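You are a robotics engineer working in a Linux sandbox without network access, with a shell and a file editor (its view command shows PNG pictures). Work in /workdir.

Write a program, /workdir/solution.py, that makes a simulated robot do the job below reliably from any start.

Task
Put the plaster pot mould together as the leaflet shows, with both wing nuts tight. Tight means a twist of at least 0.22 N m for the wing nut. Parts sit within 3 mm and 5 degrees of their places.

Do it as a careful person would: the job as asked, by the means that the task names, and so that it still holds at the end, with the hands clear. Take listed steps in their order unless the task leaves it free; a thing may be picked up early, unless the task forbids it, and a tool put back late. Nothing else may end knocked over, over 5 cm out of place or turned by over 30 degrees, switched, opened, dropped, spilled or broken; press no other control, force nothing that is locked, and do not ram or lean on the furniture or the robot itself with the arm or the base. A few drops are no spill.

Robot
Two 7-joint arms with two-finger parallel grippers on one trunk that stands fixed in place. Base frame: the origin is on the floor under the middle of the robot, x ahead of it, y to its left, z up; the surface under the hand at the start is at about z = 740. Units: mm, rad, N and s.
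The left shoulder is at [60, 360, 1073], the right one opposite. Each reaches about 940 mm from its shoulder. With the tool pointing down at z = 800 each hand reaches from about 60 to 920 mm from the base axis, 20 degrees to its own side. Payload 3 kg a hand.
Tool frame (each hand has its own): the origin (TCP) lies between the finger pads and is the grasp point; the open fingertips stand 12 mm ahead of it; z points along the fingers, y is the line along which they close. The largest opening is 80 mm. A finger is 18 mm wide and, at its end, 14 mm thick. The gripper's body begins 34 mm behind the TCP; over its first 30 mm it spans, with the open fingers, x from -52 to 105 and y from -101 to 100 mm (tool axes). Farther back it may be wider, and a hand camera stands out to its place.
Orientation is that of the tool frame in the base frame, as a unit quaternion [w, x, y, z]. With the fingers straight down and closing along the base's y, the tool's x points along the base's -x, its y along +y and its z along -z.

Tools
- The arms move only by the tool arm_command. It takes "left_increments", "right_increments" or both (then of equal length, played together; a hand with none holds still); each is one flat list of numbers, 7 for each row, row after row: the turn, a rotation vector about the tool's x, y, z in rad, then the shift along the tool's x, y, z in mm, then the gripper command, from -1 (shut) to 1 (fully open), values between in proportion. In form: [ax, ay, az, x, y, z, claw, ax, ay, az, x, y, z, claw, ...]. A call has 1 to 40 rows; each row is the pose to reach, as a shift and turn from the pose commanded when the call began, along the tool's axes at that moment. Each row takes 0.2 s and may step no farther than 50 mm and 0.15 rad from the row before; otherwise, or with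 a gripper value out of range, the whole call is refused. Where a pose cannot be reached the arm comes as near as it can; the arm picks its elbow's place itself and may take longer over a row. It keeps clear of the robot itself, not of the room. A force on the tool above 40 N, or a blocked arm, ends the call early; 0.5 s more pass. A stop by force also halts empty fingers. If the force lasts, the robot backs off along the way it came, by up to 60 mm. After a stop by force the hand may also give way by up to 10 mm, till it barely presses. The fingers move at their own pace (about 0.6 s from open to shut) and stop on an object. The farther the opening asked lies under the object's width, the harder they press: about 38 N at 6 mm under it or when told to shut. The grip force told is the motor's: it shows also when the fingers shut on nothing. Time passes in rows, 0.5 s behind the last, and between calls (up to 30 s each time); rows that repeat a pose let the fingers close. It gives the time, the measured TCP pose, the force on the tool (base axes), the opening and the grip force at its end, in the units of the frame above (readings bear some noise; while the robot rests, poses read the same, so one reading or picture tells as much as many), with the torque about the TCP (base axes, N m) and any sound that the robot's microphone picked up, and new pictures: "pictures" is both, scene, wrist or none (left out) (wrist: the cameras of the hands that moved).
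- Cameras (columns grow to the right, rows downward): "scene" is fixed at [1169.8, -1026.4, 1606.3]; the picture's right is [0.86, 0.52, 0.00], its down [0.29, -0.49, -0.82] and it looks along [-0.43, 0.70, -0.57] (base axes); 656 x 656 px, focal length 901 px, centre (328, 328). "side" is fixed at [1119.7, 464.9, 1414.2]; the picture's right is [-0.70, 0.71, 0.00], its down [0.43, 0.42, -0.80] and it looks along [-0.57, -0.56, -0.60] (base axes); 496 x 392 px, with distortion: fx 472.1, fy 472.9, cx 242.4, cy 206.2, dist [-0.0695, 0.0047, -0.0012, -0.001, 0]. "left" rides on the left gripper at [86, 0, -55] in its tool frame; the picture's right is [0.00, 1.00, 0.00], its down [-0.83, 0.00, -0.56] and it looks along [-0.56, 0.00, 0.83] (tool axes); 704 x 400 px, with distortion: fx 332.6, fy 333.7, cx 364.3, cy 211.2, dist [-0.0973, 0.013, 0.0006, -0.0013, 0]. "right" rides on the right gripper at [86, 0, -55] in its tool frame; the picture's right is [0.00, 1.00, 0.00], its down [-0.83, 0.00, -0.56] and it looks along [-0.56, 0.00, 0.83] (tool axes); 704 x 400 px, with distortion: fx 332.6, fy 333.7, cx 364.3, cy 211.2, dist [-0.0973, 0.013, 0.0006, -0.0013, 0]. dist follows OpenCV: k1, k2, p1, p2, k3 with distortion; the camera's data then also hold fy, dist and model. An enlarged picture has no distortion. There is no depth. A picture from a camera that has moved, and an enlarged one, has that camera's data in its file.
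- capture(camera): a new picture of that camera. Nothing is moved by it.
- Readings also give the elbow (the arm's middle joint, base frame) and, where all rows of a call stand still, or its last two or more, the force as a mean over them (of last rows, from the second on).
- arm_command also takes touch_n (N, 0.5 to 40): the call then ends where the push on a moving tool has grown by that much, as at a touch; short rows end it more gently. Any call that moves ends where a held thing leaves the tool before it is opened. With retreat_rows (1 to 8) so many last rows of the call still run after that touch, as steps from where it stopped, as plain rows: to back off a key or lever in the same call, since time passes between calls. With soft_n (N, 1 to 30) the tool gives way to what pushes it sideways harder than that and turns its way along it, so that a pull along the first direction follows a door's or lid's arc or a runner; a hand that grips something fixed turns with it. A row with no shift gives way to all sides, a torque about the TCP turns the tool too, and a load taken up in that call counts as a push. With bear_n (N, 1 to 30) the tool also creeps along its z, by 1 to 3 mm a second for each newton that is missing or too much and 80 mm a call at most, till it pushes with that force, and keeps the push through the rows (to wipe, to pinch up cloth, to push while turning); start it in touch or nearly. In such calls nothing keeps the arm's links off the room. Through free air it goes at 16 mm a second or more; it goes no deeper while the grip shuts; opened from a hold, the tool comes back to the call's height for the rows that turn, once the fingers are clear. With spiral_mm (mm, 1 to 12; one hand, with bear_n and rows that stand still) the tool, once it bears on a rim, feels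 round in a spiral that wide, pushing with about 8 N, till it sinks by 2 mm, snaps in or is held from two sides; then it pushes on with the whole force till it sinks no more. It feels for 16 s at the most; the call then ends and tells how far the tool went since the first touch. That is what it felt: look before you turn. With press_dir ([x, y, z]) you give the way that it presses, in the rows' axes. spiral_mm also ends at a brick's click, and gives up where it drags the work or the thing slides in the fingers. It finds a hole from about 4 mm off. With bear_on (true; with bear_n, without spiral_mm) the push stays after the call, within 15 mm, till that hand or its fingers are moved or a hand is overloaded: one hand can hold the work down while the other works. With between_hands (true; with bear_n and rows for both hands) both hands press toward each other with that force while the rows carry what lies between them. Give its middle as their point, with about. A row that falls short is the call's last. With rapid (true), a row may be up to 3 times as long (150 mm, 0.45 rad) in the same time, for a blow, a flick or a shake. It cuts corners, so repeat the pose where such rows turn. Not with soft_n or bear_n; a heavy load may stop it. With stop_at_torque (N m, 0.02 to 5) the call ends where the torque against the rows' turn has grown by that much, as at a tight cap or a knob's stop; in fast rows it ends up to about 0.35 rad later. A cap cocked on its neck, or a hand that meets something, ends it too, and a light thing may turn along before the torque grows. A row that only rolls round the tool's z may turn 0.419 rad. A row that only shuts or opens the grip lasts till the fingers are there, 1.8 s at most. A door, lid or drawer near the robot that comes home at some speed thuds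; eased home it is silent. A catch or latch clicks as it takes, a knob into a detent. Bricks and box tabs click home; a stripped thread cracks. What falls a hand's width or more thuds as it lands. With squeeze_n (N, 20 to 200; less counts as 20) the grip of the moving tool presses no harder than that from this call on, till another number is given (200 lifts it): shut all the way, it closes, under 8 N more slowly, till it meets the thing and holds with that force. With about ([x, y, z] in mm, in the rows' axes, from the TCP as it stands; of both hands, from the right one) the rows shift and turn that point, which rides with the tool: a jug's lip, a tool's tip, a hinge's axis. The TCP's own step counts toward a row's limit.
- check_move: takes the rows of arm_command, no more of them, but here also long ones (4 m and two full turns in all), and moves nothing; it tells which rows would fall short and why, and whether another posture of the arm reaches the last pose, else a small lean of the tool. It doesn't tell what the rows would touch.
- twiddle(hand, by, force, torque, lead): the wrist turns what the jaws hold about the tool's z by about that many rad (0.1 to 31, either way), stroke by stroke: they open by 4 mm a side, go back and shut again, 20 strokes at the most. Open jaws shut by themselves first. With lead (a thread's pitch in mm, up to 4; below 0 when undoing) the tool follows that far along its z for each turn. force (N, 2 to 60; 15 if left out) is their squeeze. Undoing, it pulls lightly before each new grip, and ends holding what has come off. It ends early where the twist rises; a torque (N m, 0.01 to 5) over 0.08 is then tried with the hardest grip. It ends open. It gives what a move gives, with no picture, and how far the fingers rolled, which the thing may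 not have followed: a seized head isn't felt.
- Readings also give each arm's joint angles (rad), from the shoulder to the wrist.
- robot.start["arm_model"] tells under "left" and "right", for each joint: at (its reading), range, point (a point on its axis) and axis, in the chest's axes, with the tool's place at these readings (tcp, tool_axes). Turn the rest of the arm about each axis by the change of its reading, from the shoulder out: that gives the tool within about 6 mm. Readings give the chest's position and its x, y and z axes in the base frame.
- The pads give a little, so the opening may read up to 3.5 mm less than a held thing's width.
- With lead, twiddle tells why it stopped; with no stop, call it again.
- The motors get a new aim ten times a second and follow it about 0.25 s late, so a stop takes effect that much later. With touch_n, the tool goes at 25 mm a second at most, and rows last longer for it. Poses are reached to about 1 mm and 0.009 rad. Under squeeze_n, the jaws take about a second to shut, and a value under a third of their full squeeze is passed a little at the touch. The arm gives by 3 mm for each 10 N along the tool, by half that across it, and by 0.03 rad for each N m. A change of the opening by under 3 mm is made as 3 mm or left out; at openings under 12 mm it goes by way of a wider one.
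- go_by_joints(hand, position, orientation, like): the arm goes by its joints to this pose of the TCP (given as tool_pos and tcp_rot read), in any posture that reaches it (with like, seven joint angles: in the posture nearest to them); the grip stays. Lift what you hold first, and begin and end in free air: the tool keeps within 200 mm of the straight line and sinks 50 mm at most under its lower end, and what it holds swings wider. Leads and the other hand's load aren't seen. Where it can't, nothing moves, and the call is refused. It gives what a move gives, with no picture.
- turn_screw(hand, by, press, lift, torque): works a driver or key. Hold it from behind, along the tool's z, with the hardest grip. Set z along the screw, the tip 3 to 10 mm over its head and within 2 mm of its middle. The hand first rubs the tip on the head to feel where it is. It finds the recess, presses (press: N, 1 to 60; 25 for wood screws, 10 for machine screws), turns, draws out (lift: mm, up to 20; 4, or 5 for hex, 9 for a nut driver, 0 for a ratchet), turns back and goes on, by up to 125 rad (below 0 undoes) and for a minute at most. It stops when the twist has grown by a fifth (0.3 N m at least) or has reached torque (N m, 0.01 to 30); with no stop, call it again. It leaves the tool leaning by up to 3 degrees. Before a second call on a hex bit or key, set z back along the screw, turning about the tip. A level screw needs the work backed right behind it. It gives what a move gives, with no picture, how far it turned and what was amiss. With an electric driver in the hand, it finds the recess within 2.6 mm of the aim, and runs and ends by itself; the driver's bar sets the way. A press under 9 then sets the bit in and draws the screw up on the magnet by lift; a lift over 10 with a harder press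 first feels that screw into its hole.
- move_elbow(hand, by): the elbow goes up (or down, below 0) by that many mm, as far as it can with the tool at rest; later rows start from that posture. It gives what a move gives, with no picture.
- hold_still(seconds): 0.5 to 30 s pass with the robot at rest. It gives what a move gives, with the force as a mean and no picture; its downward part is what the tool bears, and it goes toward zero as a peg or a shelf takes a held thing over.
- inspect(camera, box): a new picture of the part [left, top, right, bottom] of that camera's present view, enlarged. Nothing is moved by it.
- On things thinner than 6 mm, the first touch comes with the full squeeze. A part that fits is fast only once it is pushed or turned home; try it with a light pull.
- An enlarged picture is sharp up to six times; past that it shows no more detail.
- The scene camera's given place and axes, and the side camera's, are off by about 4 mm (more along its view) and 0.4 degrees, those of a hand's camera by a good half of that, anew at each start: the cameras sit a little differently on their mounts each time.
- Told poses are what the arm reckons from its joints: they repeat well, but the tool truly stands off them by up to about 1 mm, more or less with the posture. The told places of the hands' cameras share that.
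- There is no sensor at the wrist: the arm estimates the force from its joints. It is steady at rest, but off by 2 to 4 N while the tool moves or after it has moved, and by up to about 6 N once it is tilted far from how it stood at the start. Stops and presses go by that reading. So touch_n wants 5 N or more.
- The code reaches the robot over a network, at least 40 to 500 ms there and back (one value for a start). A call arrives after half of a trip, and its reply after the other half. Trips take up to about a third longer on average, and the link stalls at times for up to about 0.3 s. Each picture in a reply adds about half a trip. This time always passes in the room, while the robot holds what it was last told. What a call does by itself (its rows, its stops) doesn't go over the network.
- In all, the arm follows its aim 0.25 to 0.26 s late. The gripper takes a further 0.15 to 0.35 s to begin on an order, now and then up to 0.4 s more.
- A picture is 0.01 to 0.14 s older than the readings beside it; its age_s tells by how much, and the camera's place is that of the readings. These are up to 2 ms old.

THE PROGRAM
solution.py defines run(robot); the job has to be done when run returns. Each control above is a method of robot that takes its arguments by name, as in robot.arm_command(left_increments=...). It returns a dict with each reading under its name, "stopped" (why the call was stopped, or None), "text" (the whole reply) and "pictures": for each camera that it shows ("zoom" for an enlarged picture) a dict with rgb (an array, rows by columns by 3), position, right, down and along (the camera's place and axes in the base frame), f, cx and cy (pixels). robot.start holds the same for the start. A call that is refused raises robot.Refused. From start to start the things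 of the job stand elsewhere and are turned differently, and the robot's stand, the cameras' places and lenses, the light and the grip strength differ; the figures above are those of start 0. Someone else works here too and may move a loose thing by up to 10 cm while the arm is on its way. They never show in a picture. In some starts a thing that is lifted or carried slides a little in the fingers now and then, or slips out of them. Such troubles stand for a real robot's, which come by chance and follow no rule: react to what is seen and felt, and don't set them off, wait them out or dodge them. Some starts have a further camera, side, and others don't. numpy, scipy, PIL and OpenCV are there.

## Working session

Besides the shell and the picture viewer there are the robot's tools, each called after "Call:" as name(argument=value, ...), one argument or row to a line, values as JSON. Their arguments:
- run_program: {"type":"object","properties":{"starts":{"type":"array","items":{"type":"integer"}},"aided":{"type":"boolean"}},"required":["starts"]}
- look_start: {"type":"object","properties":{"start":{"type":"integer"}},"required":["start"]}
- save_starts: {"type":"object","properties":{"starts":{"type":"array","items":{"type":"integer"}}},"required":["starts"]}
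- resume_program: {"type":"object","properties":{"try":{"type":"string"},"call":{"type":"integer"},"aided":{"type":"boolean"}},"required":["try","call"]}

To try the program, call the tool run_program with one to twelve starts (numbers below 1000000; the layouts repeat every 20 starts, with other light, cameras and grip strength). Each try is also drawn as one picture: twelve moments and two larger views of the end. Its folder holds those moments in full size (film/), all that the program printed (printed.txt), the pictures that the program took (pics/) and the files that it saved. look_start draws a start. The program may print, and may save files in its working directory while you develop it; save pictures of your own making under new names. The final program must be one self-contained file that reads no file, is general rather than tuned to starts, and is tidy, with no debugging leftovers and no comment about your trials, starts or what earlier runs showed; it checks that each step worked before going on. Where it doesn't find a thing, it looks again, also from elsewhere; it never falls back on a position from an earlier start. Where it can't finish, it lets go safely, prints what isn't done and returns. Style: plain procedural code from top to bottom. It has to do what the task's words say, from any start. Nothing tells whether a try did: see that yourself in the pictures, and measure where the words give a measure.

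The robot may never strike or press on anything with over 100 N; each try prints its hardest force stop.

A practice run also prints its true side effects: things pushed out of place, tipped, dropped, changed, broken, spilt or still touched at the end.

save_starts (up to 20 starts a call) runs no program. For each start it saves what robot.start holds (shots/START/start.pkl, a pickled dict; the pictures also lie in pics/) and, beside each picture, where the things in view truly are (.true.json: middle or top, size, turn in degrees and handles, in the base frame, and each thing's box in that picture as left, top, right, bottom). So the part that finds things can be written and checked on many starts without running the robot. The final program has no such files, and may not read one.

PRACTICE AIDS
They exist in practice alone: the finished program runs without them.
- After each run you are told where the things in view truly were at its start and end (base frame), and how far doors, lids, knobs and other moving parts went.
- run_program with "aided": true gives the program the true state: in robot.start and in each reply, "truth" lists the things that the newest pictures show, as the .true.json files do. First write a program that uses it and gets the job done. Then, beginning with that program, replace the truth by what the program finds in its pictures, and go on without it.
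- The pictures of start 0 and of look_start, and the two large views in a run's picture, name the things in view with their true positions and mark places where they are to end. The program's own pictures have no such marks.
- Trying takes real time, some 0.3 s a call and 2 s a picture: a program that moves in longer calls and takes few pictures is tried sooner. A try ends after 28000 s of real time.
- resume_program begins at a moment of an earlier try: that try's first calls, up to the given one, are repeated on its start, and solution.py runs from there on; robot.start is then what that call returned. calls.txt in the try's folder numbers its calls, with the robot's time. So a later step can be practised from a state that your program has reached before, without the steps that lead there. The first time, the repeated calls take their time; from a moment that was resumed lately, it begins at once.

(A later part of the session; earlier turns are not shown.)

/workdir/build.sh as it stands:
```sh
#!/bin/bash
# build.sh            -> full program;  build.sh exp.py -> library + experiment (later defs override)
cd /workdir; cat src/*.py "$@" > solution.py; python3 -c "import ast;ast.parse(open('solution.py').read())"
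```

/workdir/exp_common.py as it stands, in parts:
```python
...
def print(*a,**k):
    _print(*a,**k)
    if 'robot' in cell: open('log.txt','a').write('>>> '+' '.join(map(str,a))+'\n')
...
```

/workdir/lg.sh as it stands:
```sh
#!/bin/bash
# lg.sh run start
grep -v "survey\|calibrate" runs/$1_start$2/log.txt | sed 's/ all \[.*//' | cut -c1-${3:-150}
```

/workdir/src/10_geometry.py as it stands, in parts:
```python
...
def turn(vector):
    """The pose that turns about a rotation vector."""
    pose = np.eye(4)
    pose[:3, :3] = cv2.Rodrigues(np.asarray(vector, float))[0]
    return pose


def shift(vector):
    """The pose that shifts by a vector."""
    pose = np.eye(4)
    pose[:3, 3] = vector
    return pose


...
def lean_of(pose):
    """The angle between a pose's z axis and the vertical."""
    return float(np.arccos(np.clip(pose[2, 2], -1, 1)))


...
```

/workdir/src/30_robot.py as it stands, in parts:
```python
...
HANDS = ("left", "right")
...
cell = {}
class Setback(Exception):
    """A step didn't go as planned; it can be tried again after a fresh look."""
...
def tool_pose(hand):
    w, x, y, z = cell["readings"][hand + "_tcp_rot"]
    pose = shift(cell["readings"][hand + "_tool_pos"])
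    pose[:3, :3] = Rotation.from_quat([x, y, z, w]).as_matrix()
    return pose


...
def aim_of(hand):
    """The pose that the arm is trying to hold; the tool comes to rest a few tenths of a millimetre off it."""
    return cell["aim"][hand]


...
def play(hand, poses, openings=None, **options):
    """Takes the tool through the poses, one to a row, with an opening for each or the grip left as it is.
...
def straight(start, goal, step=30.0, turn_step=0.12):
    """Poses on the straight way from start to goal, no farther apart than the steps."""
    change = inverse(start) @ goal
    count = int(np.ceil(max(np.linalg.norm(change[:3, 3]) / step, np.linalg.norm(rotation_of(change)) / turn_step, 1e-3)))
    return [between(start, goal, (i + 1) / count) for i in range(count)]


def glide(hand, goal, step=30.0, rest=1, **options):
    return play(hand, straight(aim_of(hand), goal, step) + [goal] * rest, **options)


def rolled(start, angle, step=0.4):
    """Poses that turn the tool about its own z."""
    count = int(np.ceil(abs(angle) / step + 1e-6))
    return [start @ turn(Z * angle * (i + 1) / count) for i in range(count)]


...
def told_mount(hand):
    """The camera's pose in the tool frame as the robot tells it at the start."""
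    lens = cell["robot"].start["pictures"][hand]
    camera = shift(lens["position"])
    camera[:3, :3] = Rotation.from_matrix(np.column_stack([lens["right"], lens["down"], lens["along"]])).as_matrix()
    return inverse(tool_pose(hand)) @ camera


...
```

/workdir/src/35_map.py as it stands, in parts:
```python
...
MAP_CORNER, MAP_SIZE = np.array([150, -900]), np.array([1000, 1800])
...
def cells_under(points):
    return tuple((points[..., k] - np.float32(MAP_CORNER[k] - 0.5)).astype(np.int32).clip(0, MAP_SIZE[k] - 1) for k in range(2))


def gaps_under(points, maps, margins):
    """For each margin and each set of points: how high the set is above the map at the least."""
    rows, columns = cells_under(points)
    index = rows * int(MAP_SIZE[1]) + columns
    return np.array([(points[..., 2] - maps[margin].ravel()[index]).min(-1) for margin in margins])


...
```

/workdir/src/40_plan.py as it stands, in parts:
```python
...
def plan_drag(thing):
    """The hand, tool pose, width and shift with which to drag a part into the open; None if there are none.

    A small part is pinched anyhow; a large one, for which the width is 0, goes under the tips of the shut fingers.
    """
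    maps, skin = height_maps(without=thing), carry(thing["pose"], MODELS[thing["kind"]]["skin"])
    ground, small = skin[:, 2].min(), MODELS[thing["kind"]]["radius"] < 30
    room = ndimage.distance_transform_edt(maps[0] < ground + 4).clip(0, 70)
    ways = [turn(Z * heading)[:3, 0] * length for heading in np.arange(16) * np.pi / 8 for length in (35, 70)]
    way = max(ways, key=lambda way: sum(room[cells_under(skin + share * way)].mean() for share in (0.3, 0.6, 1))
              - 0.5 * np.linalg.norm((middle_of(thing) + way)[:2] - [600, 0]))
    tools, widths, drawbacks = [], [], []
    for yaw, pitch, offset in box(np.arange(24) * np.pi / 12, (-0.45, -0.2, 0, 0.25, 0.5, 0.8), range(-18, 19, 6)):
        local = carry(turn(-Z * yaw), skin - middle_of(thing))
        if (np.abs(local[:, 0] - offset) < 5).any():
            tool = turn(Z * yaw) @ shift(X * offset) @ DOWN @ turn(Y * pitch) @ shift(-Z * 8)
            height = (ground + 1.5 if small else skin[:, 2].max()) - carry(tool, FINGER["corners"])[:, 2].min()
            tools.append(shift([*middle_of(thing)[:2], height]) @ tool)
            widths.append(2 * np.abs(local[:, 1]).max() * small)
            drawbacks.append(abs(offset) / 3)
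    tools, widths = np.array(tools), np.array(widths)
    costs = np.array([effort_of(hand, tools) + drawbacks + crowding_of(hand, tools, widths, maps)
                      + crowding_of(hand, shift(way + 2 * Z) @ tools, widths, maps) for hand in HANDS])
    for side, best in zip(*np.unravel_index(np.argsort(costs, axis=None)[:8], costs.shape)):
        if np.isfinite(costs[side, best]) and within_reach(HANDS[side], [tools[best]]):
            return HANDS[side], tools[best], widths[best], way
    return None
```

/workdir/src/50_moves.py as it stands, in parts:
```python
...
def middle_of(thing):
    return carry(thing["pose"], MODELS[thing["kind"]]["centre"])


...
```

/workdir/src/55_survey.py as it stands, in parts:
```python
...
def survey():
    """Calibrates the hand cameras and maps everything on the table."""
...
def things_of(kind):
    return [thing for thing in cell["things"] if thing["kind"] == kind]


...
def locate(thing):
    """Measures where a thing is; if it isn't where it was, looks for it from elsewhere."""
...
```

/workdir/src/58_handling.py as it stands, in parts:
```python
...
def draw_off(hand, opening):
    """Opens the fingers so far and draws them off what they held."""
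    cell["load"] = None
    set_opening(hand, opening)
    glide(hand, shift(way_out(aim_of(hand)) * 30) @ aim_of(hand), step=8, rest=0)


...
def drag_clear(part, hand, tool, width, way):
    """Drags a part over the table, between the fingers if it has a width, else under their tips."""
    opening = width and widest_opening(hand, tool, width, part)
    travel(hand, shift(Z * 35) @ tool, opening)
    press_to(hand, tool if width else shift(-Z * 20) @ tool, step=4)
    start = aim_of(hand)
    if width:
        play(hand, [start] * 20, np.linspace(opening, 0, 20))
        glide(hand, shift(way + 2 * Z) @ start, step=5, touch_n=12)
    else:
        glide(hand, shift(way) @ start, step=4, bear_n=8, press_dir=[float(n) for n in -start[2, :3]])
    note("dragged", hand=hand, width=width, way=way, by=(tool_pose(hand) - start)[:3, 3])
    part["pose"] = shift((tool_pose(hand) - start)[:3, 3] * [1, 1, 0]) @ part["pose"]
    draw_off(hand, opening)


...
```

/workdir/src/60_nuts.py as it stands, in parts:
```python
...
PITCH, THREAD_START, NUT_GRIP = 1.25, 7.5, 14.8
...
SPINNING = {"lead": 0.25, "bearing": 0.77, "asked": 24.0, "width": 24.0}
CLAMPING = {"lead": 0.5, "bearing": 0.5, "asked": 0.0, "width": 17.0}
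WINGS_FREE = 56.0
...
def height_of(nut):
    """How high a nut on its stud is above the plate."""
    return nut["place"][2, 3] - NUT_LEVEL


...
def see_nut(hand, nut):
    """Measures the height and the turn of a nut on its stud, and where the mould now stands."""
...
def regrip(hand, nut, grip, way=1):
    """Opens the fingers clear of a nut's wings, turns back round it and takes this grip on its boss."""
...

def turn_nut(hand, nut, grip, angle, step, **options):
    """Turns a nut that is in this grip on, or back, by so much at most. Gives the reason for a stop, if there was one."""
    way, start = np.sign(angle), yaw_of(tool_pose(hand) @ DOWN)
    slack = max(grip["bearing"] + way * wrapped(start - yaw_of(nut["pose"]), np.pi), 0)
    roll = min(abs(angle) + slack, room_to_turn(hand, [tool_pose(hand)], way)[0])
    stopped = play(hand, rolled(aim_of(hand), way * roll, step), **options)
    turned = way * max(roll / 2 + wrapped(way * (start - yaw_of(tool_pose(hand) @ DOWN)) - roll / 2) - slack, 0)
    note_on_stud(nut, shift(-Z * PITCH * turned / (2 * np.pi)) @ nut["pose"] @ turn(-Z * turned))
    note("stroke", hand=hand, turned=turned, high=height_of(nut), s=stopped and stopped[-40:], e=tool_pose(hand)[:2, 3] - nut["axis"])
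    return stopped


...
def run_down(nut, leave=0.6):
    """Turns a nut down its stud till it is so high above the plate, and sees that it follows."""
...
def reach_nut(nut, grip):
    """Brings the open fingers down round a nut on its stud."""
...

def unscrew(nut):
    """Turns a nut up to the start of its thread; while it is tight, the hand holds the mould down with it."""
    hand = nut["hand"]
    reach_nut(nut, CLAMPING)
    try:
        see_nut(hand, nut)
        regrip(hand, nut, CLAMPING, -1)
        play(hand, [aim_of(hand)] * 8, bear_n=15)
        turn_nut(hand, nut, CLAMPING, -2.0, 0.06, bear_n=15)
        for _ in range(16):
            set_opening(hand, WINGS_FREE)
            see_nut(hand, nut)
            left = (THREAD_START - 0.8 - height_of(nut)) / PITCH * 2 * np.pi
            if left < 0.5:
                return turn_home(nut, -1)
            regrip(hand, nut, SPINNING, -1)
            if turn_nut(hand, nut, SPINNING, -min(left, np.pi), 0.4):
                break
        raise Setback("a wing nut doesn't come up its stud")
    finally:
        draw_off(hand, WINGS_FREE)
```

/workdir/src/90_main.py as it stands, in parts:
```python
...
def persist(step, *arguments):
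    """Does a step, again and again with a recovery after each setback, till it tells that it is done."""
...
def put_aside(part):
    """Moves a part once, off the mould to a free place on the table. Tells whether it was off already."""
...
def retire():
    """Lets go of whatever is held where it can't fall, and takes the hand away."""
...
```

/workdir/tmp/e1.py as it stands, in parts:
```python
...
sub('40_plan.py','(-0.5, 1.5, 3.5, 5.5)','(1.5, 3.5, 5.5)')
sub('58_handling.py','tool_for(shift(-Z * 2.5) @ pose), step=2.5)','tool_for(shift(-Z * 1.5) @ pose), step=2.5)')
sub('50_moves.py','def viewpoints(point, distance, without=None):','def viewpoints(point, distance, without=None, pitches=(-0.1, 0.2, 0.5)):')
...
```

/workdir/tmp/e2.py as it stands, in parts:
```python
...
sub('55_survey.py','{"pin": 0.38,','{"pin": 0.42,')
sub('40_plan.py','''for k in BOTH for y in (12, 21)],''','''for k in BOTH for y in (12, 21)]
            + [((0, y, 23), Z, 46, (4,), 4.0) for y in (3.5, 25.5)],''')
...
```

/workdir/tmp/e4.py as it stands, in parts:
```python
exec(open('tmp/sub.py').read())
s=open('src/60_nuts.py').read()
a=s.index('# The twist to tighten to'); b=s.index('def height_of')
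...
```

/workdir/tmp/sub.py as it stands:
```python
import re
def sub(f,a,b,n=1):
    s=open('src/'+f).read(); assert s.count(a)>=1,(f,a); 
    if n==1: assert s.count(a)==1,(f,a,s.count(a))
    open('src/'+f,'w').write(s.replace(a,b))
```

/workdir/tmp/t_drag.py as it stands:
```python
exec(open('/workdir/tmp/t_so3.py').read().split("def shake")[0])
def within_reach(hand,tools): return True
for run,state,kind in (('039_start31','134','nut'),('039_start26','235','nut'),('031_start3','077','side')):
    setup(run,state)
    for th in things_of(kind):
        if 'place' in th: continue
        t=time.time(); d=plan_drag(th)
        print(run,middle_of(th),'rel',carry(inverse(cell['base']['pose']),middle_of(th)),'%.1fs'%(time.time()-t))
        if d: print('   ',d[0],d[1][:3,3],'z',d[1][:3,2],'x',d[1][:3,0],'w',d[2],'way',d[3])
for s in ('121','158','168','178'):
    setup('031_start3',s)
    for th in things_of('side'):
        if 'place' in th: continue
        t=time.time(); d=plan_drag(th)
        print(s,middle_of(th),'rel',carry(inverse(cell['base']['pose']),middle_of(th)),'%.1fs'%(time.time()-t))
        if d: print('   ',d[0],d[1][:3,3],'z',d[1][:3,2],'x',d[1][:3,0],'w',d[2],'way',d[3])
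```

Call:
run_program(
  starts=[24,35],
  aided=true,
)

```text
start 24: the program ran to its end; ended at 3593 s after 1487 calls; force stops 0; side effects: none; picture: runs/045_start24/film.png
truly, at the start (base frame, mm): mould base middle [656.0, 71.0, 794.0], turned 11.0 degrees; plaster foot piece middle [649.0, 396.0, 763.0], turned -47.0 degrees; drain pin middle [554.0, 365.0, 764.0], turned 10.0 degrees; plaster side piece middle [762.0, 374.0, 775.0], turned -113.0 degrees; drain pin middle [529.0, 256.0, 755.0], turned -146.0 degrees; plaster side piece middle [574.0, -246.0, 775.0], turned -9.0 degrees; pouring plate middle [722.0, -170.0, 767.0], turned -78.0 degrees; wing nut middle [575.0, -134.0, 760.0], turned 106.0 degrees; wing nut middle [616.0, -347.0, 751.0], turned 83.0 degrees; ware board middle [648.0, -185.0, 750.0], turned -78.0 degrees; ware board middle [660.0, 300.0, 752.0], turned -90.0 degrees; tea towel middle [633.0, -504.0, 758.0], its own corners [[626.0, -491.0, 741.0], [580.0, -596.0, 745.0], [589.0, -589.0, 754.0], [741.0, -428.0, 741.0]], 30% lying open
truly, at the end (base frame, mm): mould base middle [655.0, 70.0, 794.0], turned 12.0 degrees; plaster foot piece middle [649.0, 396.0, 763.0], turned -47.0 degrees; drain pin middle [554.0, 365.0, 764.0], turned 10.0 degrees; plaster side piece middle [762.0, 374.0, 775.0], turned -113.0 degrees; drain pin middle [529.0, 256.0, 755.0], turned -146.0 degrees; plaster side piece middle [574.0, -246.0, 775.0], turned -9.0 degrees; pouring plate middle [722.0, -170.0, 767.0], turned -78.0 degrees; wing nut middle [575.0, -134.0, 760.0], turned 106.0 degrees; wing nut middle [577.0, 53.0, 859.0], turned 107.0 degrees; tea towel middle [633.0, -504.0, 758.0], its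 own corners [[626.0, -491.0, 741.0], [580.0, -596.0, 745.0], [589.0, -589.0, 754.0], [741.0, -428.0, 741.0]], 30% lying open; pink mailer left inner wall middle [410.0, -693.0, 741.0], turned to 0.0 degrees (shut 90.0, open 0.0); pink mailer left wall top middle [410.0, -728.0, 741.0], turned to 0.0 degrees (shut 90.0, open 0.0); ware board middle [660.0, 300.0, 752.0], turned -90.0 degrees; pink mailer left outer wall middle [410.0, -764.0, 741.0], turned to -0.0 degrees (shut 90.0, open 0.0); pink mailer left back ear middle [495.0, -776.0, 741.0], turned to 0.0 degrees (shut 90.0, open 0.0)
truly, parts that move: pink mailer left inner wall turns from 90 (shut) to 0 (open) degrees: 0 at the start, 0 to 0 on the way, 0 at the end; pink mailer left wall top turns from 90 (shut) to 0 (open) degrees: 0 at the start, 0 to 0 on the way, 0 at the end; pink mailer left outer wall turns from 90 (shut) to 0 (open) degrees: -0 at the start, -0 to -0 on the way, -0 at the end; pink mailer left back ear turns from 90 (shut) to 0 (open) degrees: 0 at the start, 0 to 0 on the way, 0 at the end
Trying again: a wing nut turns and turns.
Trying again: a wing nut turns and turns.
Trying again: a wing nut turns and turns.
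Trying again: a wing nut turns and turns.
Trying again: a wing nut turns and turns.
Trying again: a wing nut turns and turns.
Trying again: a wing nut turns and turns.
Trying again: a wing nut turns and turns.
Trying again: a wing nut turns and turns.
Trying again: a wing nut turns and turns.
failed it went wrong too often

start 35: the program ran to its end; ended at 3799 s after 1481 calls; force stops 0; side effects: none; picture: runs/045_start35/film.png
truly, at the start (base frame, mm): mould base middle [665.0, -27.0, 794.0], turned -180.0 degrees; plaster foot piece middle [639.0, 243.0, 763.0], turned -85.0 degrees; drain pin middle [662.0, 340.0, 764.0], turned 16.0 degrees; plaster side piece middle [719.0, 250.0, 775.0], turned 95.0 degrees; drain pin middle [681.0, 164.0, 764.0], turned 89.0 degrees; plaster side piece middle [632.0, -196.0, 775.0], turned -108.0 degrees; pouring plate middle [735.0, -260.0, 767.0], turned -90.0 degrees; wing nut middle [541.0, -223.0, 760.0], turned -76.0 degrees; wing nut middle [543.0, -401.0, 751.0], turned -177.0 degrees; ware board middle [644.0, 244.0, 752.0], turned -85.0 degrees; ware board middle [660.0, -260.0, 750.0], turned -90.0 degrees; tea towel middle [633.0, -554.0, 758.0], its own corners [[626.0, -541.0, 741.0], [580.0, -646.0, 745.0], [589.0, -639.0, 754.0], [741.0, -478.0, 741.0]], 30% lying open
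truly, at the end (base frame, mm): mould base middle [662.0, -29.0, 794.0], turned -179.0 degrees; plaster foot piece middle [639.0, 243.0, 763.0], turned -85.0 degrees; drain pin middle [662.0, 340.0, 764.0], turned 16.0 degrees; plaster side piece middle [719.0, 250.0, 775.0], turned 95.0 degrees; drain pin middle [681.0, 164.0, 764.0], turned 89.0 degrees; plaster side piece middle [632.0, -196.0, 775.0], turned -108.0 degrees; pouring plate middle [735.0, -260.0, 767.0], turned -90.0 degrees; wing nut middle [541.0, -223.0, 760.0], turned -76.0 degrees; wing nut middle [582.0, -30.0, 859.0], turned 49.0 degrees; tea towel middle [633.0, -554.0, 758.0], its own corners [[626.0, -541.0, 741.0], [580.0, -646.0, 745.0], [589.0, -639.0, 754.0], [741.0, -478.0, 741.0]], 30% lying open; pink mailer left inner wall middle [410.0, -743.0, 741.0], turned to 0.0 degrees (shut 90.0, open 0.0)
truly, parts that move: pink mailer left inner wall turns from 90 (shut) to 0 (open) degrees: 0 at the start, 0 to 0 on the way, 0 at the end; pink mailer left wall top turns from 90 (shut) to 0 (open) degrees: 0 at the start, 0 to 0 on the way, 0 at the end; pink mailer left back ear turns from 90 (shut) to 0 (open) degrees: 0 at the start, 0 to 0 on the way, 0 at the end; pink mailer left outer wall turns from 90 (shut) to 0 (open) degrees: -0 at the start, -0 to -0 on the way, -0 at the end; pink mailer left lid wing turns from 90 (shut) to 0 (open) degrees: 0 at the start, 0 to 0 on the way, 0 at the end
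Trying again: a wing nut turns and turns.
Trying again: a wing nut turns and turns.
Trying again: a wing nut turns and turns.
Trying again: a wing nut turns and turns.
Trying again: a wing nut turns and turns.
Trying again: a wing nut turns and turns.
Trying again: a wing nut turns and turns.
Trying again: a wing nut turns and turns.
Trying again: a wing nut turns and turns.
Trying again: a wing nut turns and turns.
failed it went wrong too often
```

```bash
cd /workdir; ./lg.sh 045 24 170 | grep -v "mould base" | sed -n '18,62p' | cut -c1-140; ./lg.sh 045 35 170 | grep "tighten\|nut nut" | sed -n '5,40p' | sed 's/ p \[.*gap/ /' | cut -c1-110
```

```text
32 t144 nut nut [578.48 53.46 845.35] yaw 169.1 lean 0.5 q 0.69 n 3 high 6.05 off [-0.02 0.17] lag 0.05
33 t153 stroke p [578.9 54. 860.3] F [0.5 1.1 1.1] Tz 0.01 gap 24.3 turned 3.15 high 5.42 s None e [ 0.21 -0.08]
35 t153 nut nut [578.46 53.41 844.65] yaw -8.3 lean 0.6 q 0.69 n 3 high 5.46 off [0.03 0.14] lag 0.06
36 t161 stroke p [578.3 54.9 859.6] F [ 0.3 1. -0.5] Tz -0.03 gap 24.1 turned 2.31 high 5.0 s None e [-0.39 0.82]
38 t161 nut nut [577.9 54.66 844.74] yaw -138.2 lean 0.3 q 0.71 n 3 high 5.03 off [-0.02 -0.1 ] lag 0.05
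39 t164 checkpoint put_aside calls 72
40 t173 nut nut [577.9 54.28 844.19] yaw -137.8 lean 0.5 q 0.57 n 3 high 4.48 off [-0.02 -0.48] lag 0.01
42 t176 nut nut [577.89 54.26 844.1 ] yaw -138.0 lean 0.2 q 0.74 n 3 high 4.95 off [-0.06 0.14] lag -0.01
44 t179 nut nut [578.03 54.41 844.53] yaw -138.2 lean 0.4 q 0.68 n 3 high 5.01 off [-0.01 0.09] lag -0.0
45 t194 stroke p [577.7 54.3 858.4] F [-4.8 -4.7 13.9] Tz -0.08 gap 16.4 turned -2.0 high 5.41 s None e [-0.34 -0.02]
47 t196 nut nut [578.06 54.44 844.66] yaw -17.9 lean 0.3 q 0.71 n 3 high 5.39 off [-0.01 0.09] lag 0.09
48 t204 stroke p [578.4 54.2 852.2] F [-0.2 -0.8 0.6] Tz 0.02 gap 24.5 turned -3.14 high 6.02 s None e [ 0.36 -0.12]
50 t206 nut nut [577.96 54.12 845.16] yaw 172.3 lean 0.1 q 0.7 n 3 high 5.97 off [-0.07 0.13] lag 0.18
51 t214 stroke p [577.3 54.4 860.1] F [ 0.5 -0.4 0.1] Tz 0.00 gap 24.3 turned -3.14 high 6.6 s None e [-0.74 0.08]
53 t216 nut nut [577.31 54.27 845.88] yaw -3.3 lean 0.2 q 0.71 n 3 high 6.48 off [-0.11 0.12] lag 0.08
54 t223 stroke p [578.1 54.2 860.5] F [-0.2 -1.3 0.2] Tz -0.10 gap 24.1 turned -1.11 high 6.7 s None e [ 0.06 -0.12]
56 t224 nut nut [577.68 54.31 846.49] yaw 69.1 lean 0.1 q 0.72 n 3 high 6.7 off [0.04 0.05] lag 0.15
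57 t230 stroke p [577.6 54.7 860.8] F [-1. -0.4 -0.1] Tz -0.05 gap 16.6 turned -0.2 high 6.74 s None e [-0.44 0.38]
59 t232 nut nut [577.87 54.24 846.61] yaw 80.9 lean 0.1 q 0.73 n 3 high 6.66 off [0.05 0.09] lag 0.0
60 t232 tighten p [577.6 54.7 860.8] F [-1.1 -0.3 -0.3] Tz -0.02 gap 55.6 stop False twist 0.03 turned 0.21 spun -0.0
61 t242 stroke p [579.3 53.9 861.8] F [-0.4 0.4 -0.3] Tz -0.16 gap 16.4 turned -0.8 high 6.82 s None e [ 1.26 -0.42]
63 t244 nut nut [578.42 54.24 846.83] yaw 128.5 lean 0.3 q 0.67 n 3 high 6.96 off [ 0.06 -0.05] lag 0.03
64 t244 tighten p [579.4 53.9 861.8] F [-0.2 0.1 -0.3] Tz -0.10 gap 56.3 stop False twist 0.06 turned 1.04 spun 0.0
65 t252 stroke p [577.9 54.5 862.2] F [-0.1 -0.9 2.7] Tz -0.18 gap 16.4 turned -0.8 high 7.12 s None e [-0.14 0.18]
67 t254 nut nut [578.31 54.6 847.15] yaw 176.8 lean 0.3 q 0.68 n 3 high 7.39 off [ 0.07 -0.07] lag 0.04
68 t254 tighten p [577.9 54.5 862.3] F [ 0.2 -1.1 2.7] Tz -0.17 gap 56.3 stop False twist 0.01 turned 1.88 spun 0.0
69 t262 stroke p [578. 54.4 861.9] F [ 0.1 -0.1 0.1] Tz 0.04 gap 16.4 turned -0.8 high 7.55 s None e [-0.04 0.08]
71 t264 nut nut [578.23 54.44 847.3 ] yaw -133.2 lean 0.1 q 0.68 n 3 high 7.27 off [ 0.21 -0.07] lag 0.07
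72 t264 tighten p [578. 54.3 862. ] F [ 0.1 -0.2 -0.1] Tz 0.04 gap 56.3 stop False twist -0.0 turned 2.75 spun 0.0
73 t271 stroke p [577.8 54.4 861.6] F [ 0.7 0.1 -0.6] Tz -0.03 gap 16.2 turned -0.27 high 7.32 s e commanded pose is now the measured one e 
75 t273 nut nut [578.07 54.14 847.33] yaw -110.5 lean 0.2 q 0.63 n 3 high 7.62 off [-0.15 0.11] lag 0.13
76 t273 tighten p [577.9 54.5 861.6] F [ 0.6 0.4 -0.6] Tz -0.01 gap 56.2 stop True twist 0.02 turned 3.15 spun -0.0
77 t278 stroke p [578.2 54.6 862.4] F [-0.3 0.3 -0.2] Tz -0.05 gap 16.0 turned -0.2 high 7.66 s None e [0.16 0.28]
79 t280 nut nut [578.6 53.98 847.38] yaw -94.8 lean 0.2 q 0.68 n 3 high 7.44 off [0.05 0.21] lag 0.07
80 t280 tighten p [578.3 54.5 862.4] F [-0.3 0.2 -0.3] Tz -0.05 gap 56.0 stop False twist -0.0 turned 3.42 spun 0.0
81 t288 stroke p [577.7 54.4 862. ] F [-0.7 -0.2 -0.6] Tz 0.06 gap 16.2 turned -0.27 high 7.49 s e commanded pose is now the measured one e 
83 t289 nut nut [577.72 54.19 847.16] yaw -73.4 lean 0.1 q 0.66 n 3 high 7.24 off [-0.35 -0.16] lag 0.1
84 t289 tighten p [577.7 54.4 862. ] F [-0.8 -0.2 -0.6] Tz 0.07 gap 56.2 stop True twist 0.01 turned 3.79 spun 0.0
85 t295 stroke p [578.1 54.2 861.8] F [ 1.8 -0.7 -0.1] Tz 0.11 gap 16.2 turned -0.2 high 7.28 s None e [ 0.06 -0.12]
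87 t296 nut nut [577.83 54.19 847.07] yaw -54.6 lean 0.3 q 0.67 n 3 high 7.01 off [-0.23 -0.25] lag 0.13
88 t296 tighten p [578.1 54.2 861.8] F [ 1.6 -0.8 -0.1] Tz 0.12 gap 56.2 stop False twist 0.01 turned 4.12 spun -0.0
89 t307 stroke p [578.1 54.8 861.6] F [-0.5 -0.1 -0.4] Tz -0.15 gap 16.4 turned -0.8 high 7.17 s None e [0.06 0.48]
91 t308 nut nut [578.43 54.83 846.73] yaw -0.9 lean 0.3 q 0.64 n 3 high 7.09 off [-0.16 0.06] lag 0.14
92 t308 tighten p [578. 54.9 861.7] F [-0.5 -0.1 -0.4] Tz -0.15 gap 56.3 stop False twist -0.0 turned 5.06 spun 0.0
93 t317 stroke p [577.9 54.4 861.7] F [-0.1 -0.8 -1.1] Tz 0.13 gap 16.4 turned -0.8 high 7.25 s None e [-0.14 0.08]
40 t176 nut nut [584.6 -27.31 844.75] yaw -27.4 lean 0.2 q 0.77 n 3 high 4.9 off [-0.07 -0.06] lag -0.0
42 t180 nut nut [584.47 -27.62 844.79] yaw -27.6 lean 0.2 q 0.74 n 3 high 5.02 off [-0.08 -0.04] lag -0.0
45 t196 nut nut [584.36 -27.68 845.14] yaw 91.7 lean 0.2 q 0.68 n 3 high 5.35 off [ 0.09 -0.08] lag 0.08
48 t205 nut nut [584.08 -29.45 845.91] yaw -87.5 lean 0.2 q 0.73 n 3 high 6.3 off [ 0.02 -0.07] lag -0.01
51 t214 nut nut [583.46 -28.31 846.33] yaw 25.3 lean 0.2 q 0.68 n 3 high 6.21 off [0. 0.02] lag -0.03
54 t221 nut nut [583.8 -27.55 846.65] yaw 164.6 lean 0.3 q 0.7 n 3 high 7.09 off [0.03 0.05] lag -0.03
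57 t230 nut nut [583.71 -27.86 846.81] yaw 178.2 lean 0.5 q 0.64 n 3 high 7.28 off [ 0.05 -0.02] lag 0.03
58 t230 tighten  56.2 stop False twist 0.05 turned 0.24 spun 0.0
61 t240 nut nut [584. -28.58 847.03] yaw -131.7 lean 0.1 q 0.66 n 3 high 7.0 off [ 0.23 -0.01] lag 0.07
62 t240 tighten  56.2 stop False twist -0.02 turned 1.11 spun 0.0
65 t247 nut nut [584.34 -28.12 847. ] yaw -117.7 lean 0.2 q 0.67 n 3 high 7.22 off [0.13 0.02] lag 0.15
66 t247 tighten  56.2 stop True twist -0.0 turned 1.35 spun -0.0
69 t254 nut nut [584.76 -27.92 846.65] yaw -99.6 lean 0.4 q 0.69 n 3 high 6.86 off [0.27 0.01] lag 0.12
70 t254 tighten  56.2 stop False twist -0.01 turned 1.67 spun 0.0
73 t267 nut nut [584.07 -27.71 846.9 ] yaw -37.1 lean 0.2 q 0.42 n 51 high 7.42 off [0.15 0.19] lag 0.3
74 t267 tighten  56.2 stop False twist -0.01 turned 2.76 spun -0.0
77 t277 nut nut [584.27 -27.98 846.94] yaw 13.0 lean 0.4 q 0.66 n 3 high 7.29 off [ 0.2 -0.14] lag 0.07
78 t277 tighten  55.9 stop False twist 0.01 turned 3.63 spun 0.0
81 t287 nut nut [584.41 -28.2 847.08] yaw 66.9 lean 0.1 q 0.68 n 3 high 7.05 off [0.15 0.04] lag 0.14
82 t287 tighten  56.2 stop False twist -0.0 turned 4.58 spun 0.0
85 t298 nut nut [584.38 -27.48 846.75] yaw 118.4 lean 0.3 q 0.62 n 3 high 6.89 off [0.07 0.15] lag 0.11
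86 t298 tighten  56.2 stop False twist -0.0 turned 5.48 spun -0.0
89 t308 nut nut [584.2 -27.69 846.82] yaw 172.3 lean 0.3 q 0.64 n 3 high 7.45 off [-0.05 0.03] lag 0.14
90 t308 tighten  56.2 stop False twist 0.02 turned 6.42 spun -0.0
93 t320 nut nut [584.13 -28.26 846.98] yaw -134.1 lean 0.2 q 0.7 n 3 high 6.86 off [0.08 0.05] lag 0.14
94 t320 tighten  56.2 stop False twist -0.0 turned 7.35 spun 0.0
97 t331 nut nut [584.51 -27.85 846.55] yaw -80.5 lean 0.4 q 0.7 n 3 high 6.95 off [ 0.17 -0.05] lag 0.15
98 t331 tighten  56.2 stop False twist 0.06 turned 8.29 spun -0.0
101 t343 nut nut [584.43 -27.56 846.67] yaw -26.7 lean 0.4 q 0.62 n 3 high 6.98 off [-0.17 0.21] lag 0.14
102 t343 tighten  56.2 stop False twist 0.01 turned 9.22 spun 0.0
105 t353 nut nut [584.26 -28. 846.87] yaw 27.1 lean 0.3 q 0.65 n 3 high 6.87 off [ 0.04 -0.13] lag 0.14
106 t353 tighten  56.2 stop False twist -0.0 turned 10.16 spun 0.0
109 t364 nut nut [584.52 -27.89 846.72] yaw 80.7 lean 0.3 q 0.66 n 3 high 6.73 off [ 0.15 -0.13] lag 0.14
110 t364 tighten  56.2 stop False twist -0.0 turned 11.1 spun -0.0
113 t375 nut nut [584.24 -27.5 846.8 ] yaw 132.2 lean 0.3 q 0.64 n 3 high 7.17 off [0.04 0.19] lag 0.1
114 t375 tighten  56.2 stop False twist -0.0 turned 12.0 spun -0.0
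```

```bash
cd /workdir && cp old/src_ctx10/60_nuts.py src/60_nuts.py && python3 - <<'EOF'
exec(open('tmp/sub.py').read())
sub('60_nuts.py','''def turn_nut(hand, nut, grip, angle, step, **options):
    """Turns a nut that is in this grip on, or back, by so much at most. Gives the reason for a stop, if there was one."""
''','''def turn_nut(hand, nut, grip, angle, step, sink=0.0, **options):
    """Turns a nut that is in this grip on, or back, by so much at most, pressing on it with an aim that is lower by sink.

    Gives the reason for a stop, if there was one.
    """
''')
sub('60_nuts.py','''    stopped = play(hand, rolled(aim_of(hand), way * roll, step), **options)
''','''    *poses, last = rolled(aim_of(hand), way * roll, step)
    stopped = play(hand, [shift(-Z * sink) @ pose for pose in poses] + [last], **options)
''')
open('src/60_nuts.py','a').write('''

def unscrew(nut):
    """Turns a nut back till it is off its thread; while it is tight, the hand holds the mould down with it."""
    hand = nut["hand"]
    reach_nut(nut, CLAMPING)
    try:
        see_nut(hand, nut)
        regrip(hand, nut, CLAMPING, -1)
        turn_nut(hand, nut, CLAMPING, -2.0, 0.05, sink=4)
        spare = 3
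        for _ in range(20):
            see_nut(hand, nut)
            spare -= height_of(nut) > THREAD_START - 1.1
            if spare < 0:
                return
            regrip(hand, nut, SPINNING, -1)
            if turn_nut(hand, nut, SPINNING, -np.pi, 0.4):
                break
        raise Setback("a wing nut doesn't come up its stud")
    finally:
        draw_off(hand, WINGS_FREE)
''')
sub('58_handling.py','''        glide(hand, shift(way) @ start, step=4, bear_n=8, press_dir=[float(n) for n in -start[2, :3]])
''','''        play(hand, straight(shift(-Z * 2.5) @ start, shift(way - Z * 2.5) @ start, 4) + [shift(way + Z) @ start])
''')
EOF
cat > exp_u.py <<'EOF'


def run(robot):
    cell.update(robot=robot, readings=dict(robot.start), opening={hand: 80 for hand in HANDS}, busy="right", load=None,
                things=[], grips={}, moulds={}, tint={}, clutter=np.full(MAP_SIZE, 1015, np.float32), headroom=16,tight=False)
    cell.update(mount={hand: told_mount(hand) for hand in HANDS}, aim={hand: tool_pose(hand) for hand in HANDS})
    survey(); locate(cell['base'])
    nut=min(things_of('nut'),key=lambda n:n['pose'][1,3])
    try:
        persist(advance,nut); run_down(nut,5.0); draw_off(nut['hand'],WINGS_FREE)
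        put_aside(nut); put_aside(nut)
        for side in things_of('side'):
            locate(side); d=plan_drag(side); print('drag',side['pose'][:3,3],d and (d[0],d[2],d[3]))
            if d: drag_clear(side,*d); locate(side); print('now',side['pose'][:3,3],np.degrees(lean_of(side['pose'])))
    except (Unfinished,Setback) as e: print('failed',e)
    retire()
EOF
./build.sh exp_common.py exp_u.py
```

```text
(no output)
```

Call:
run_program(
  starts=[24,20],
  aided=true,
)

```text
start 24: the program ran to its end; ended at 355 s after 159 calls; force stops 0; side effects: none; picture: runs/046_start24/film.png
truly, at the start (base frame, mm): mould base middle [656.0, 71.0, 794.0], turned 11.0 degrees; plaster foot piece middle [649.0, 396.0, 763.0], turned -47.0 degrees; drain pin middle [554.0, 365.0, 764.0], turned 10.0 degrees; plaster side piece middle [762.0, 374.0, 775.0], turned -113.0 degrees; drain pin middle [529.0, 256.0, 755.0], turned -146.0 degrees; plaster side piece middle [574.0, -246.0, 775.0], turned -9.0 degrees; pouring plate middle [722.0, -170.0, 767.0], turned -78.0 degrees; wing nut middle [575.0, -134.0, 760.0], turned 106.0 degrees; wing nut middle [616.0, -347.0, 751.0], turned 83.0 degrees; ware board middle [648.0, -185.0, 750.0], turned -78.0 degrees; ware board middle [660.0, 300.0, 752.0], turned -90.0 degrees; tea towel middle [633.0, -504.0, 758.0], its own corners [[626.0, -491.0, 741.0], [580.0, -596.0, 745.0], [589.0, -589.0, 754.0], [741.0, -428.0, 741.0]], 30% lying open
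truly, at the end (base frame, mm): mould base middle [655.0, 70.0, 794.0], turned 11.0 degrees; plaster foot piece middle [652.0, 380.0, 763.0], turned -50.0 degrees; drain pin middle [555.0, 355.0, 764.0], turned 6.0 degrees; plaster side piece middle [767.0, 323.0, 775.0], turned -119.0 degrees; drain pin middle [529.0, 256.0, 755.0], turned -146.0 degrees; plaster side piece middle [561.0, -215.0, 775.0], turned -9.0 degrees; pouring plate middle [722.0, -170.0, 767.0], turned -78.0 degrees; wing nut middle [575.0, -134.0, 760.0], turned 106.0 degrees; wing nut middle [450.0, -339.0, 751.0], turned 60.0 degrees; tea towel middle [633.0, -504.0, 758.0], its own corners [[626.0, -491.0, 741.0], [580.0, -596.0, 745.0], [589.0, -589.0, 754.0], [741.0, -428.0, 741.0]], 30% lying open; pink mailer left inner wall middle [410.0, -693.0, 741.0], turned to 0.0 degrees (shut 90.0, open 0.0); pink mailer left wall top middle [410.0, -728.0, 741.0], turned to 0.0 degrees (shut 90.0, open 0.0); pink mailer left outer wall middle [410.0, -764.0, 741.0], turned to -0.0 degrees (shut 90.0, open 0.0); ware board middle [657.0, 283.0, 752.0], turned -93.0 degrees; pink mailer left back ear middle [495.0, -776.0, 741.0], turned to 0.0 degrees (shut 90.0, open 0.0)
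truly, parts that move: pink mailer left inner wall turns from 90 (shut) to 0 (open) degrees: 0 at the start, 0 to 0 on the way, 0 at the end; pink mailer left front ear turns from 90 (shut) to 0 (open) degrees: -0 at the start, -0 to -0 on the way, -0 at the end; pink mailer left wall top turns from 90 (shut) to 0 (open) degrees: 0 at the start, 0 to 0 on the way, 0 at the end; pink mailer left outer wall turns from 90 (shut) to 0 (open) degrees: -0 at the start, -0 to -0 on the way, -0 at the end; pink mailer left back ear turns from 90 (shut) to 0 (open) degrees: 0 at the start, 0 to 0 on the way, 0 at the end
drag [ 571.52 -260.99  749.4 ] ('right', np.float64(0.0), array([-13.39,  32.34,   0.  ]))
now [ 557.6  -229.87  749.6 ] 0.5108440804263185
drag [748.9  379.98 748.94] ('left', np.float64(0.0), array([ -0., -70.,   0.]))
now [754.26 330.7  748.89] 0.12948531733957783

start 20: the program ran to its end; ended at 344 s after 160 calls; force stops 0; side effects: none; picture: runs/046_start20/film.png
truly, at the start (base frame, mm): mould base middle [640.0, -78.0, 794.0], turned -5.0 degrees; plaster foot piece middle [593.0, -438.0, 763.0], turned -101.0 degrees; drain pin middle [487.0, -309.0, 764.0], turned 93.0 degrees; plaster side piece middle [476.0, -396.0, 774.0], turned 59.0 degrees; drain pin middle [548.0, -211.0, 746.0], turned 6.0 degrees; plaster side piece middle [760.0, 119.0, 754.0], turned 94.0 degrees; pouring plate middle [515.0, 160.0, 767.0], turned 90.0 degrees; wing nut middle [609.0, 124.0, 760.0], turned -103.0 degrees; wing nut middle [593.0, 232.0, 760.0], turned 133.0 degrees; ware board middle [590.0, 160.0, 750.0], turned 90.0 degrees; ware board middle [601.0, -340.0, 752.0], turned 95.0 degrees; leaflet middle [344.0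, -80.0, 873.0], turned 90.0 degrees; tea towel middle [617.0, 454.0, 758.0], its own corners [[624.0, 440.0, 741.0], [670.0, 546.0, 745.0], [662.0, 539.0, 754.0], [509.0, 378.0, 741.0]], 30% lying open
truly, at the end (base frame, mm): mould base middle [640.0, -78.0, 794.0], turned -5.0 degrees; plaster foot piece middle [593.0, -438.0, 763.0], turned -101.0 degrees; drain pin middle [487.0, -309.0, 764.0], turned 93.0 degrees; plaster side piece middle [421.0, -376.0, 754.0], turned 68.0 degrees; drain pin middle [548.0, -211.0, 746.0], turned 6.0 degrees; plaster side piece middle [801.0, 78.0, 754.0], turned 94.0 degrees; pouring plate middle [515.0, 160.0, 767.0], turned 90.0 degrees; wing nut middle [500.0, -200.0, 751.0], turned 150.0 degrees; wing nut middle [593.0, 232.0, 760.0], turned 133.0 degrees; tea towel middle [617.0, 454.0, 758.0], its own corners [[624.0, 440.0, 741.0], [670.0, 546.0, 745.0], [662.0, 539.0, 754.0], [509.0, 378.0, 741.0]], 30% lying open; ware board middle [601.0, -340.0, 752.0], turned 95.0 degrees; leaflet middle [421.0, 830.0, 873.0], turned 90.0 degrees
truly, parts that move: pink mailer left inner wall turns from 90 (shut) to 0 (open) degrees: 0 at the start, 0 to 0 on the way, 0 at the end; pink mailer left lid wing turns from 90 (shut) to 0 (open) degrees: 0 at the start, 0 to 0 on the way, 0 at the end; pink mailer left wall top turns from 90 (shut) to 0 (open) degrees: 0 at the start, 0 to 0 on the way, 0 at the end; pink mailer left back ear turns from 90 (shut) to 0 (open) degrees: 0 at the start, 0 to 0 on the way, 0 at the end
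drag [733.52 117.79 740.53] ('left', np.float64(0.0), array([ 49.5, -49.5,   0. ]))
now [775.06  76.87 740.06] 90.0527180519724
drag [ 492.91 -403.67  750.37] ('right', np.float64(0.0), array([-64.67,  26.79,   0.  ]))
now [ 444.66 -386.1   769.  ] 89.79744739131823
```

```bash
cd /workdir && python3 - <<'EOF'
exec(open('tmp/sub.py').read())
sub('40_plan.py','''    ways = [turn(Z * heading)[:3, 0] * length for heading in np.arange(16) * np.pi / 8 for length in (35, 70)]
    way = max(ways, key=lambda way: sum(room[cells_under(skin + share * way)].mean() for share in (0.3, 0.6, 1))
              - 0.5 * np.linalg.norm((middle_of(thing) + way)[:2] - [600, 0]))
''','''    ways = np.array([turn(Z * heading)[:3, 0] * length for heading in np.arange(16) * np.pi / 8 for length in (35, 70)])
    swept = skin + ways[:, None, None] * np.array([0.3, 0.6, 1])[:, None, None]
    worth = (room[cells_under(swept)].mean(2) - 50 * (gaps_under(swept, maps, (0,))[0] < -4)).sum(1)
    way = ways[(worth - 0.5 * np.linalg.norm((middle_of(thing) + ways)[:, :2] - [600, 0], axis=1)).argmax()]
''')
EOF
OMP_NUM_THREADS=1 python3 tmp/t_drag.py
cat > exp_f.py <<'EOF'


_check=check_mould
def check_mould():
    _check()
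    if cell['tight'] and 'faked' not in cell and int(cell['robot'].start['pictures']['scene']['rgb'].sum())%4==0:
        cell['faked']=1; print('FAKE ALARM'); things_of('pin')[0].pop('place',None)
    return True
EOF
./build.sh exp_common.py exp_f.py
```

```text
039_start31 [508.5   11.33 752.74] rel [120.49 -39.07  13.55] 0.8s
    left [503.53   8.46 754.95] z [ 0.62  0.36 -0.7 ] x [0.6  0.35 0.72] w 42.86645464698967 way [-49.5 -49.5   0. ]
039_start31 [ 652.72 -315.7   760.07] rel [159.83 316.19  20.52] 0.6s
    right [ 652.72 -315.7   762.72] z [ 0.  0. -1.] x [-0.97  0.26  0.  ] w 19.197743269685883 way [-49.5  49.5   0. ]
039_start26 [778.79 149.41 748.07] rel [-129.98   15.57    9.18] 0.8s
031_start3 [ 611.22 -188.09  774.66] rel [106.21 193.84  36.28] 0.8s
    right [ 611.22 -188.09  813.08] z [ 0.  0. -1.] x [-0.5  -0.87  0.  ] w 0.0 way [ 0. 70.  0.]
```

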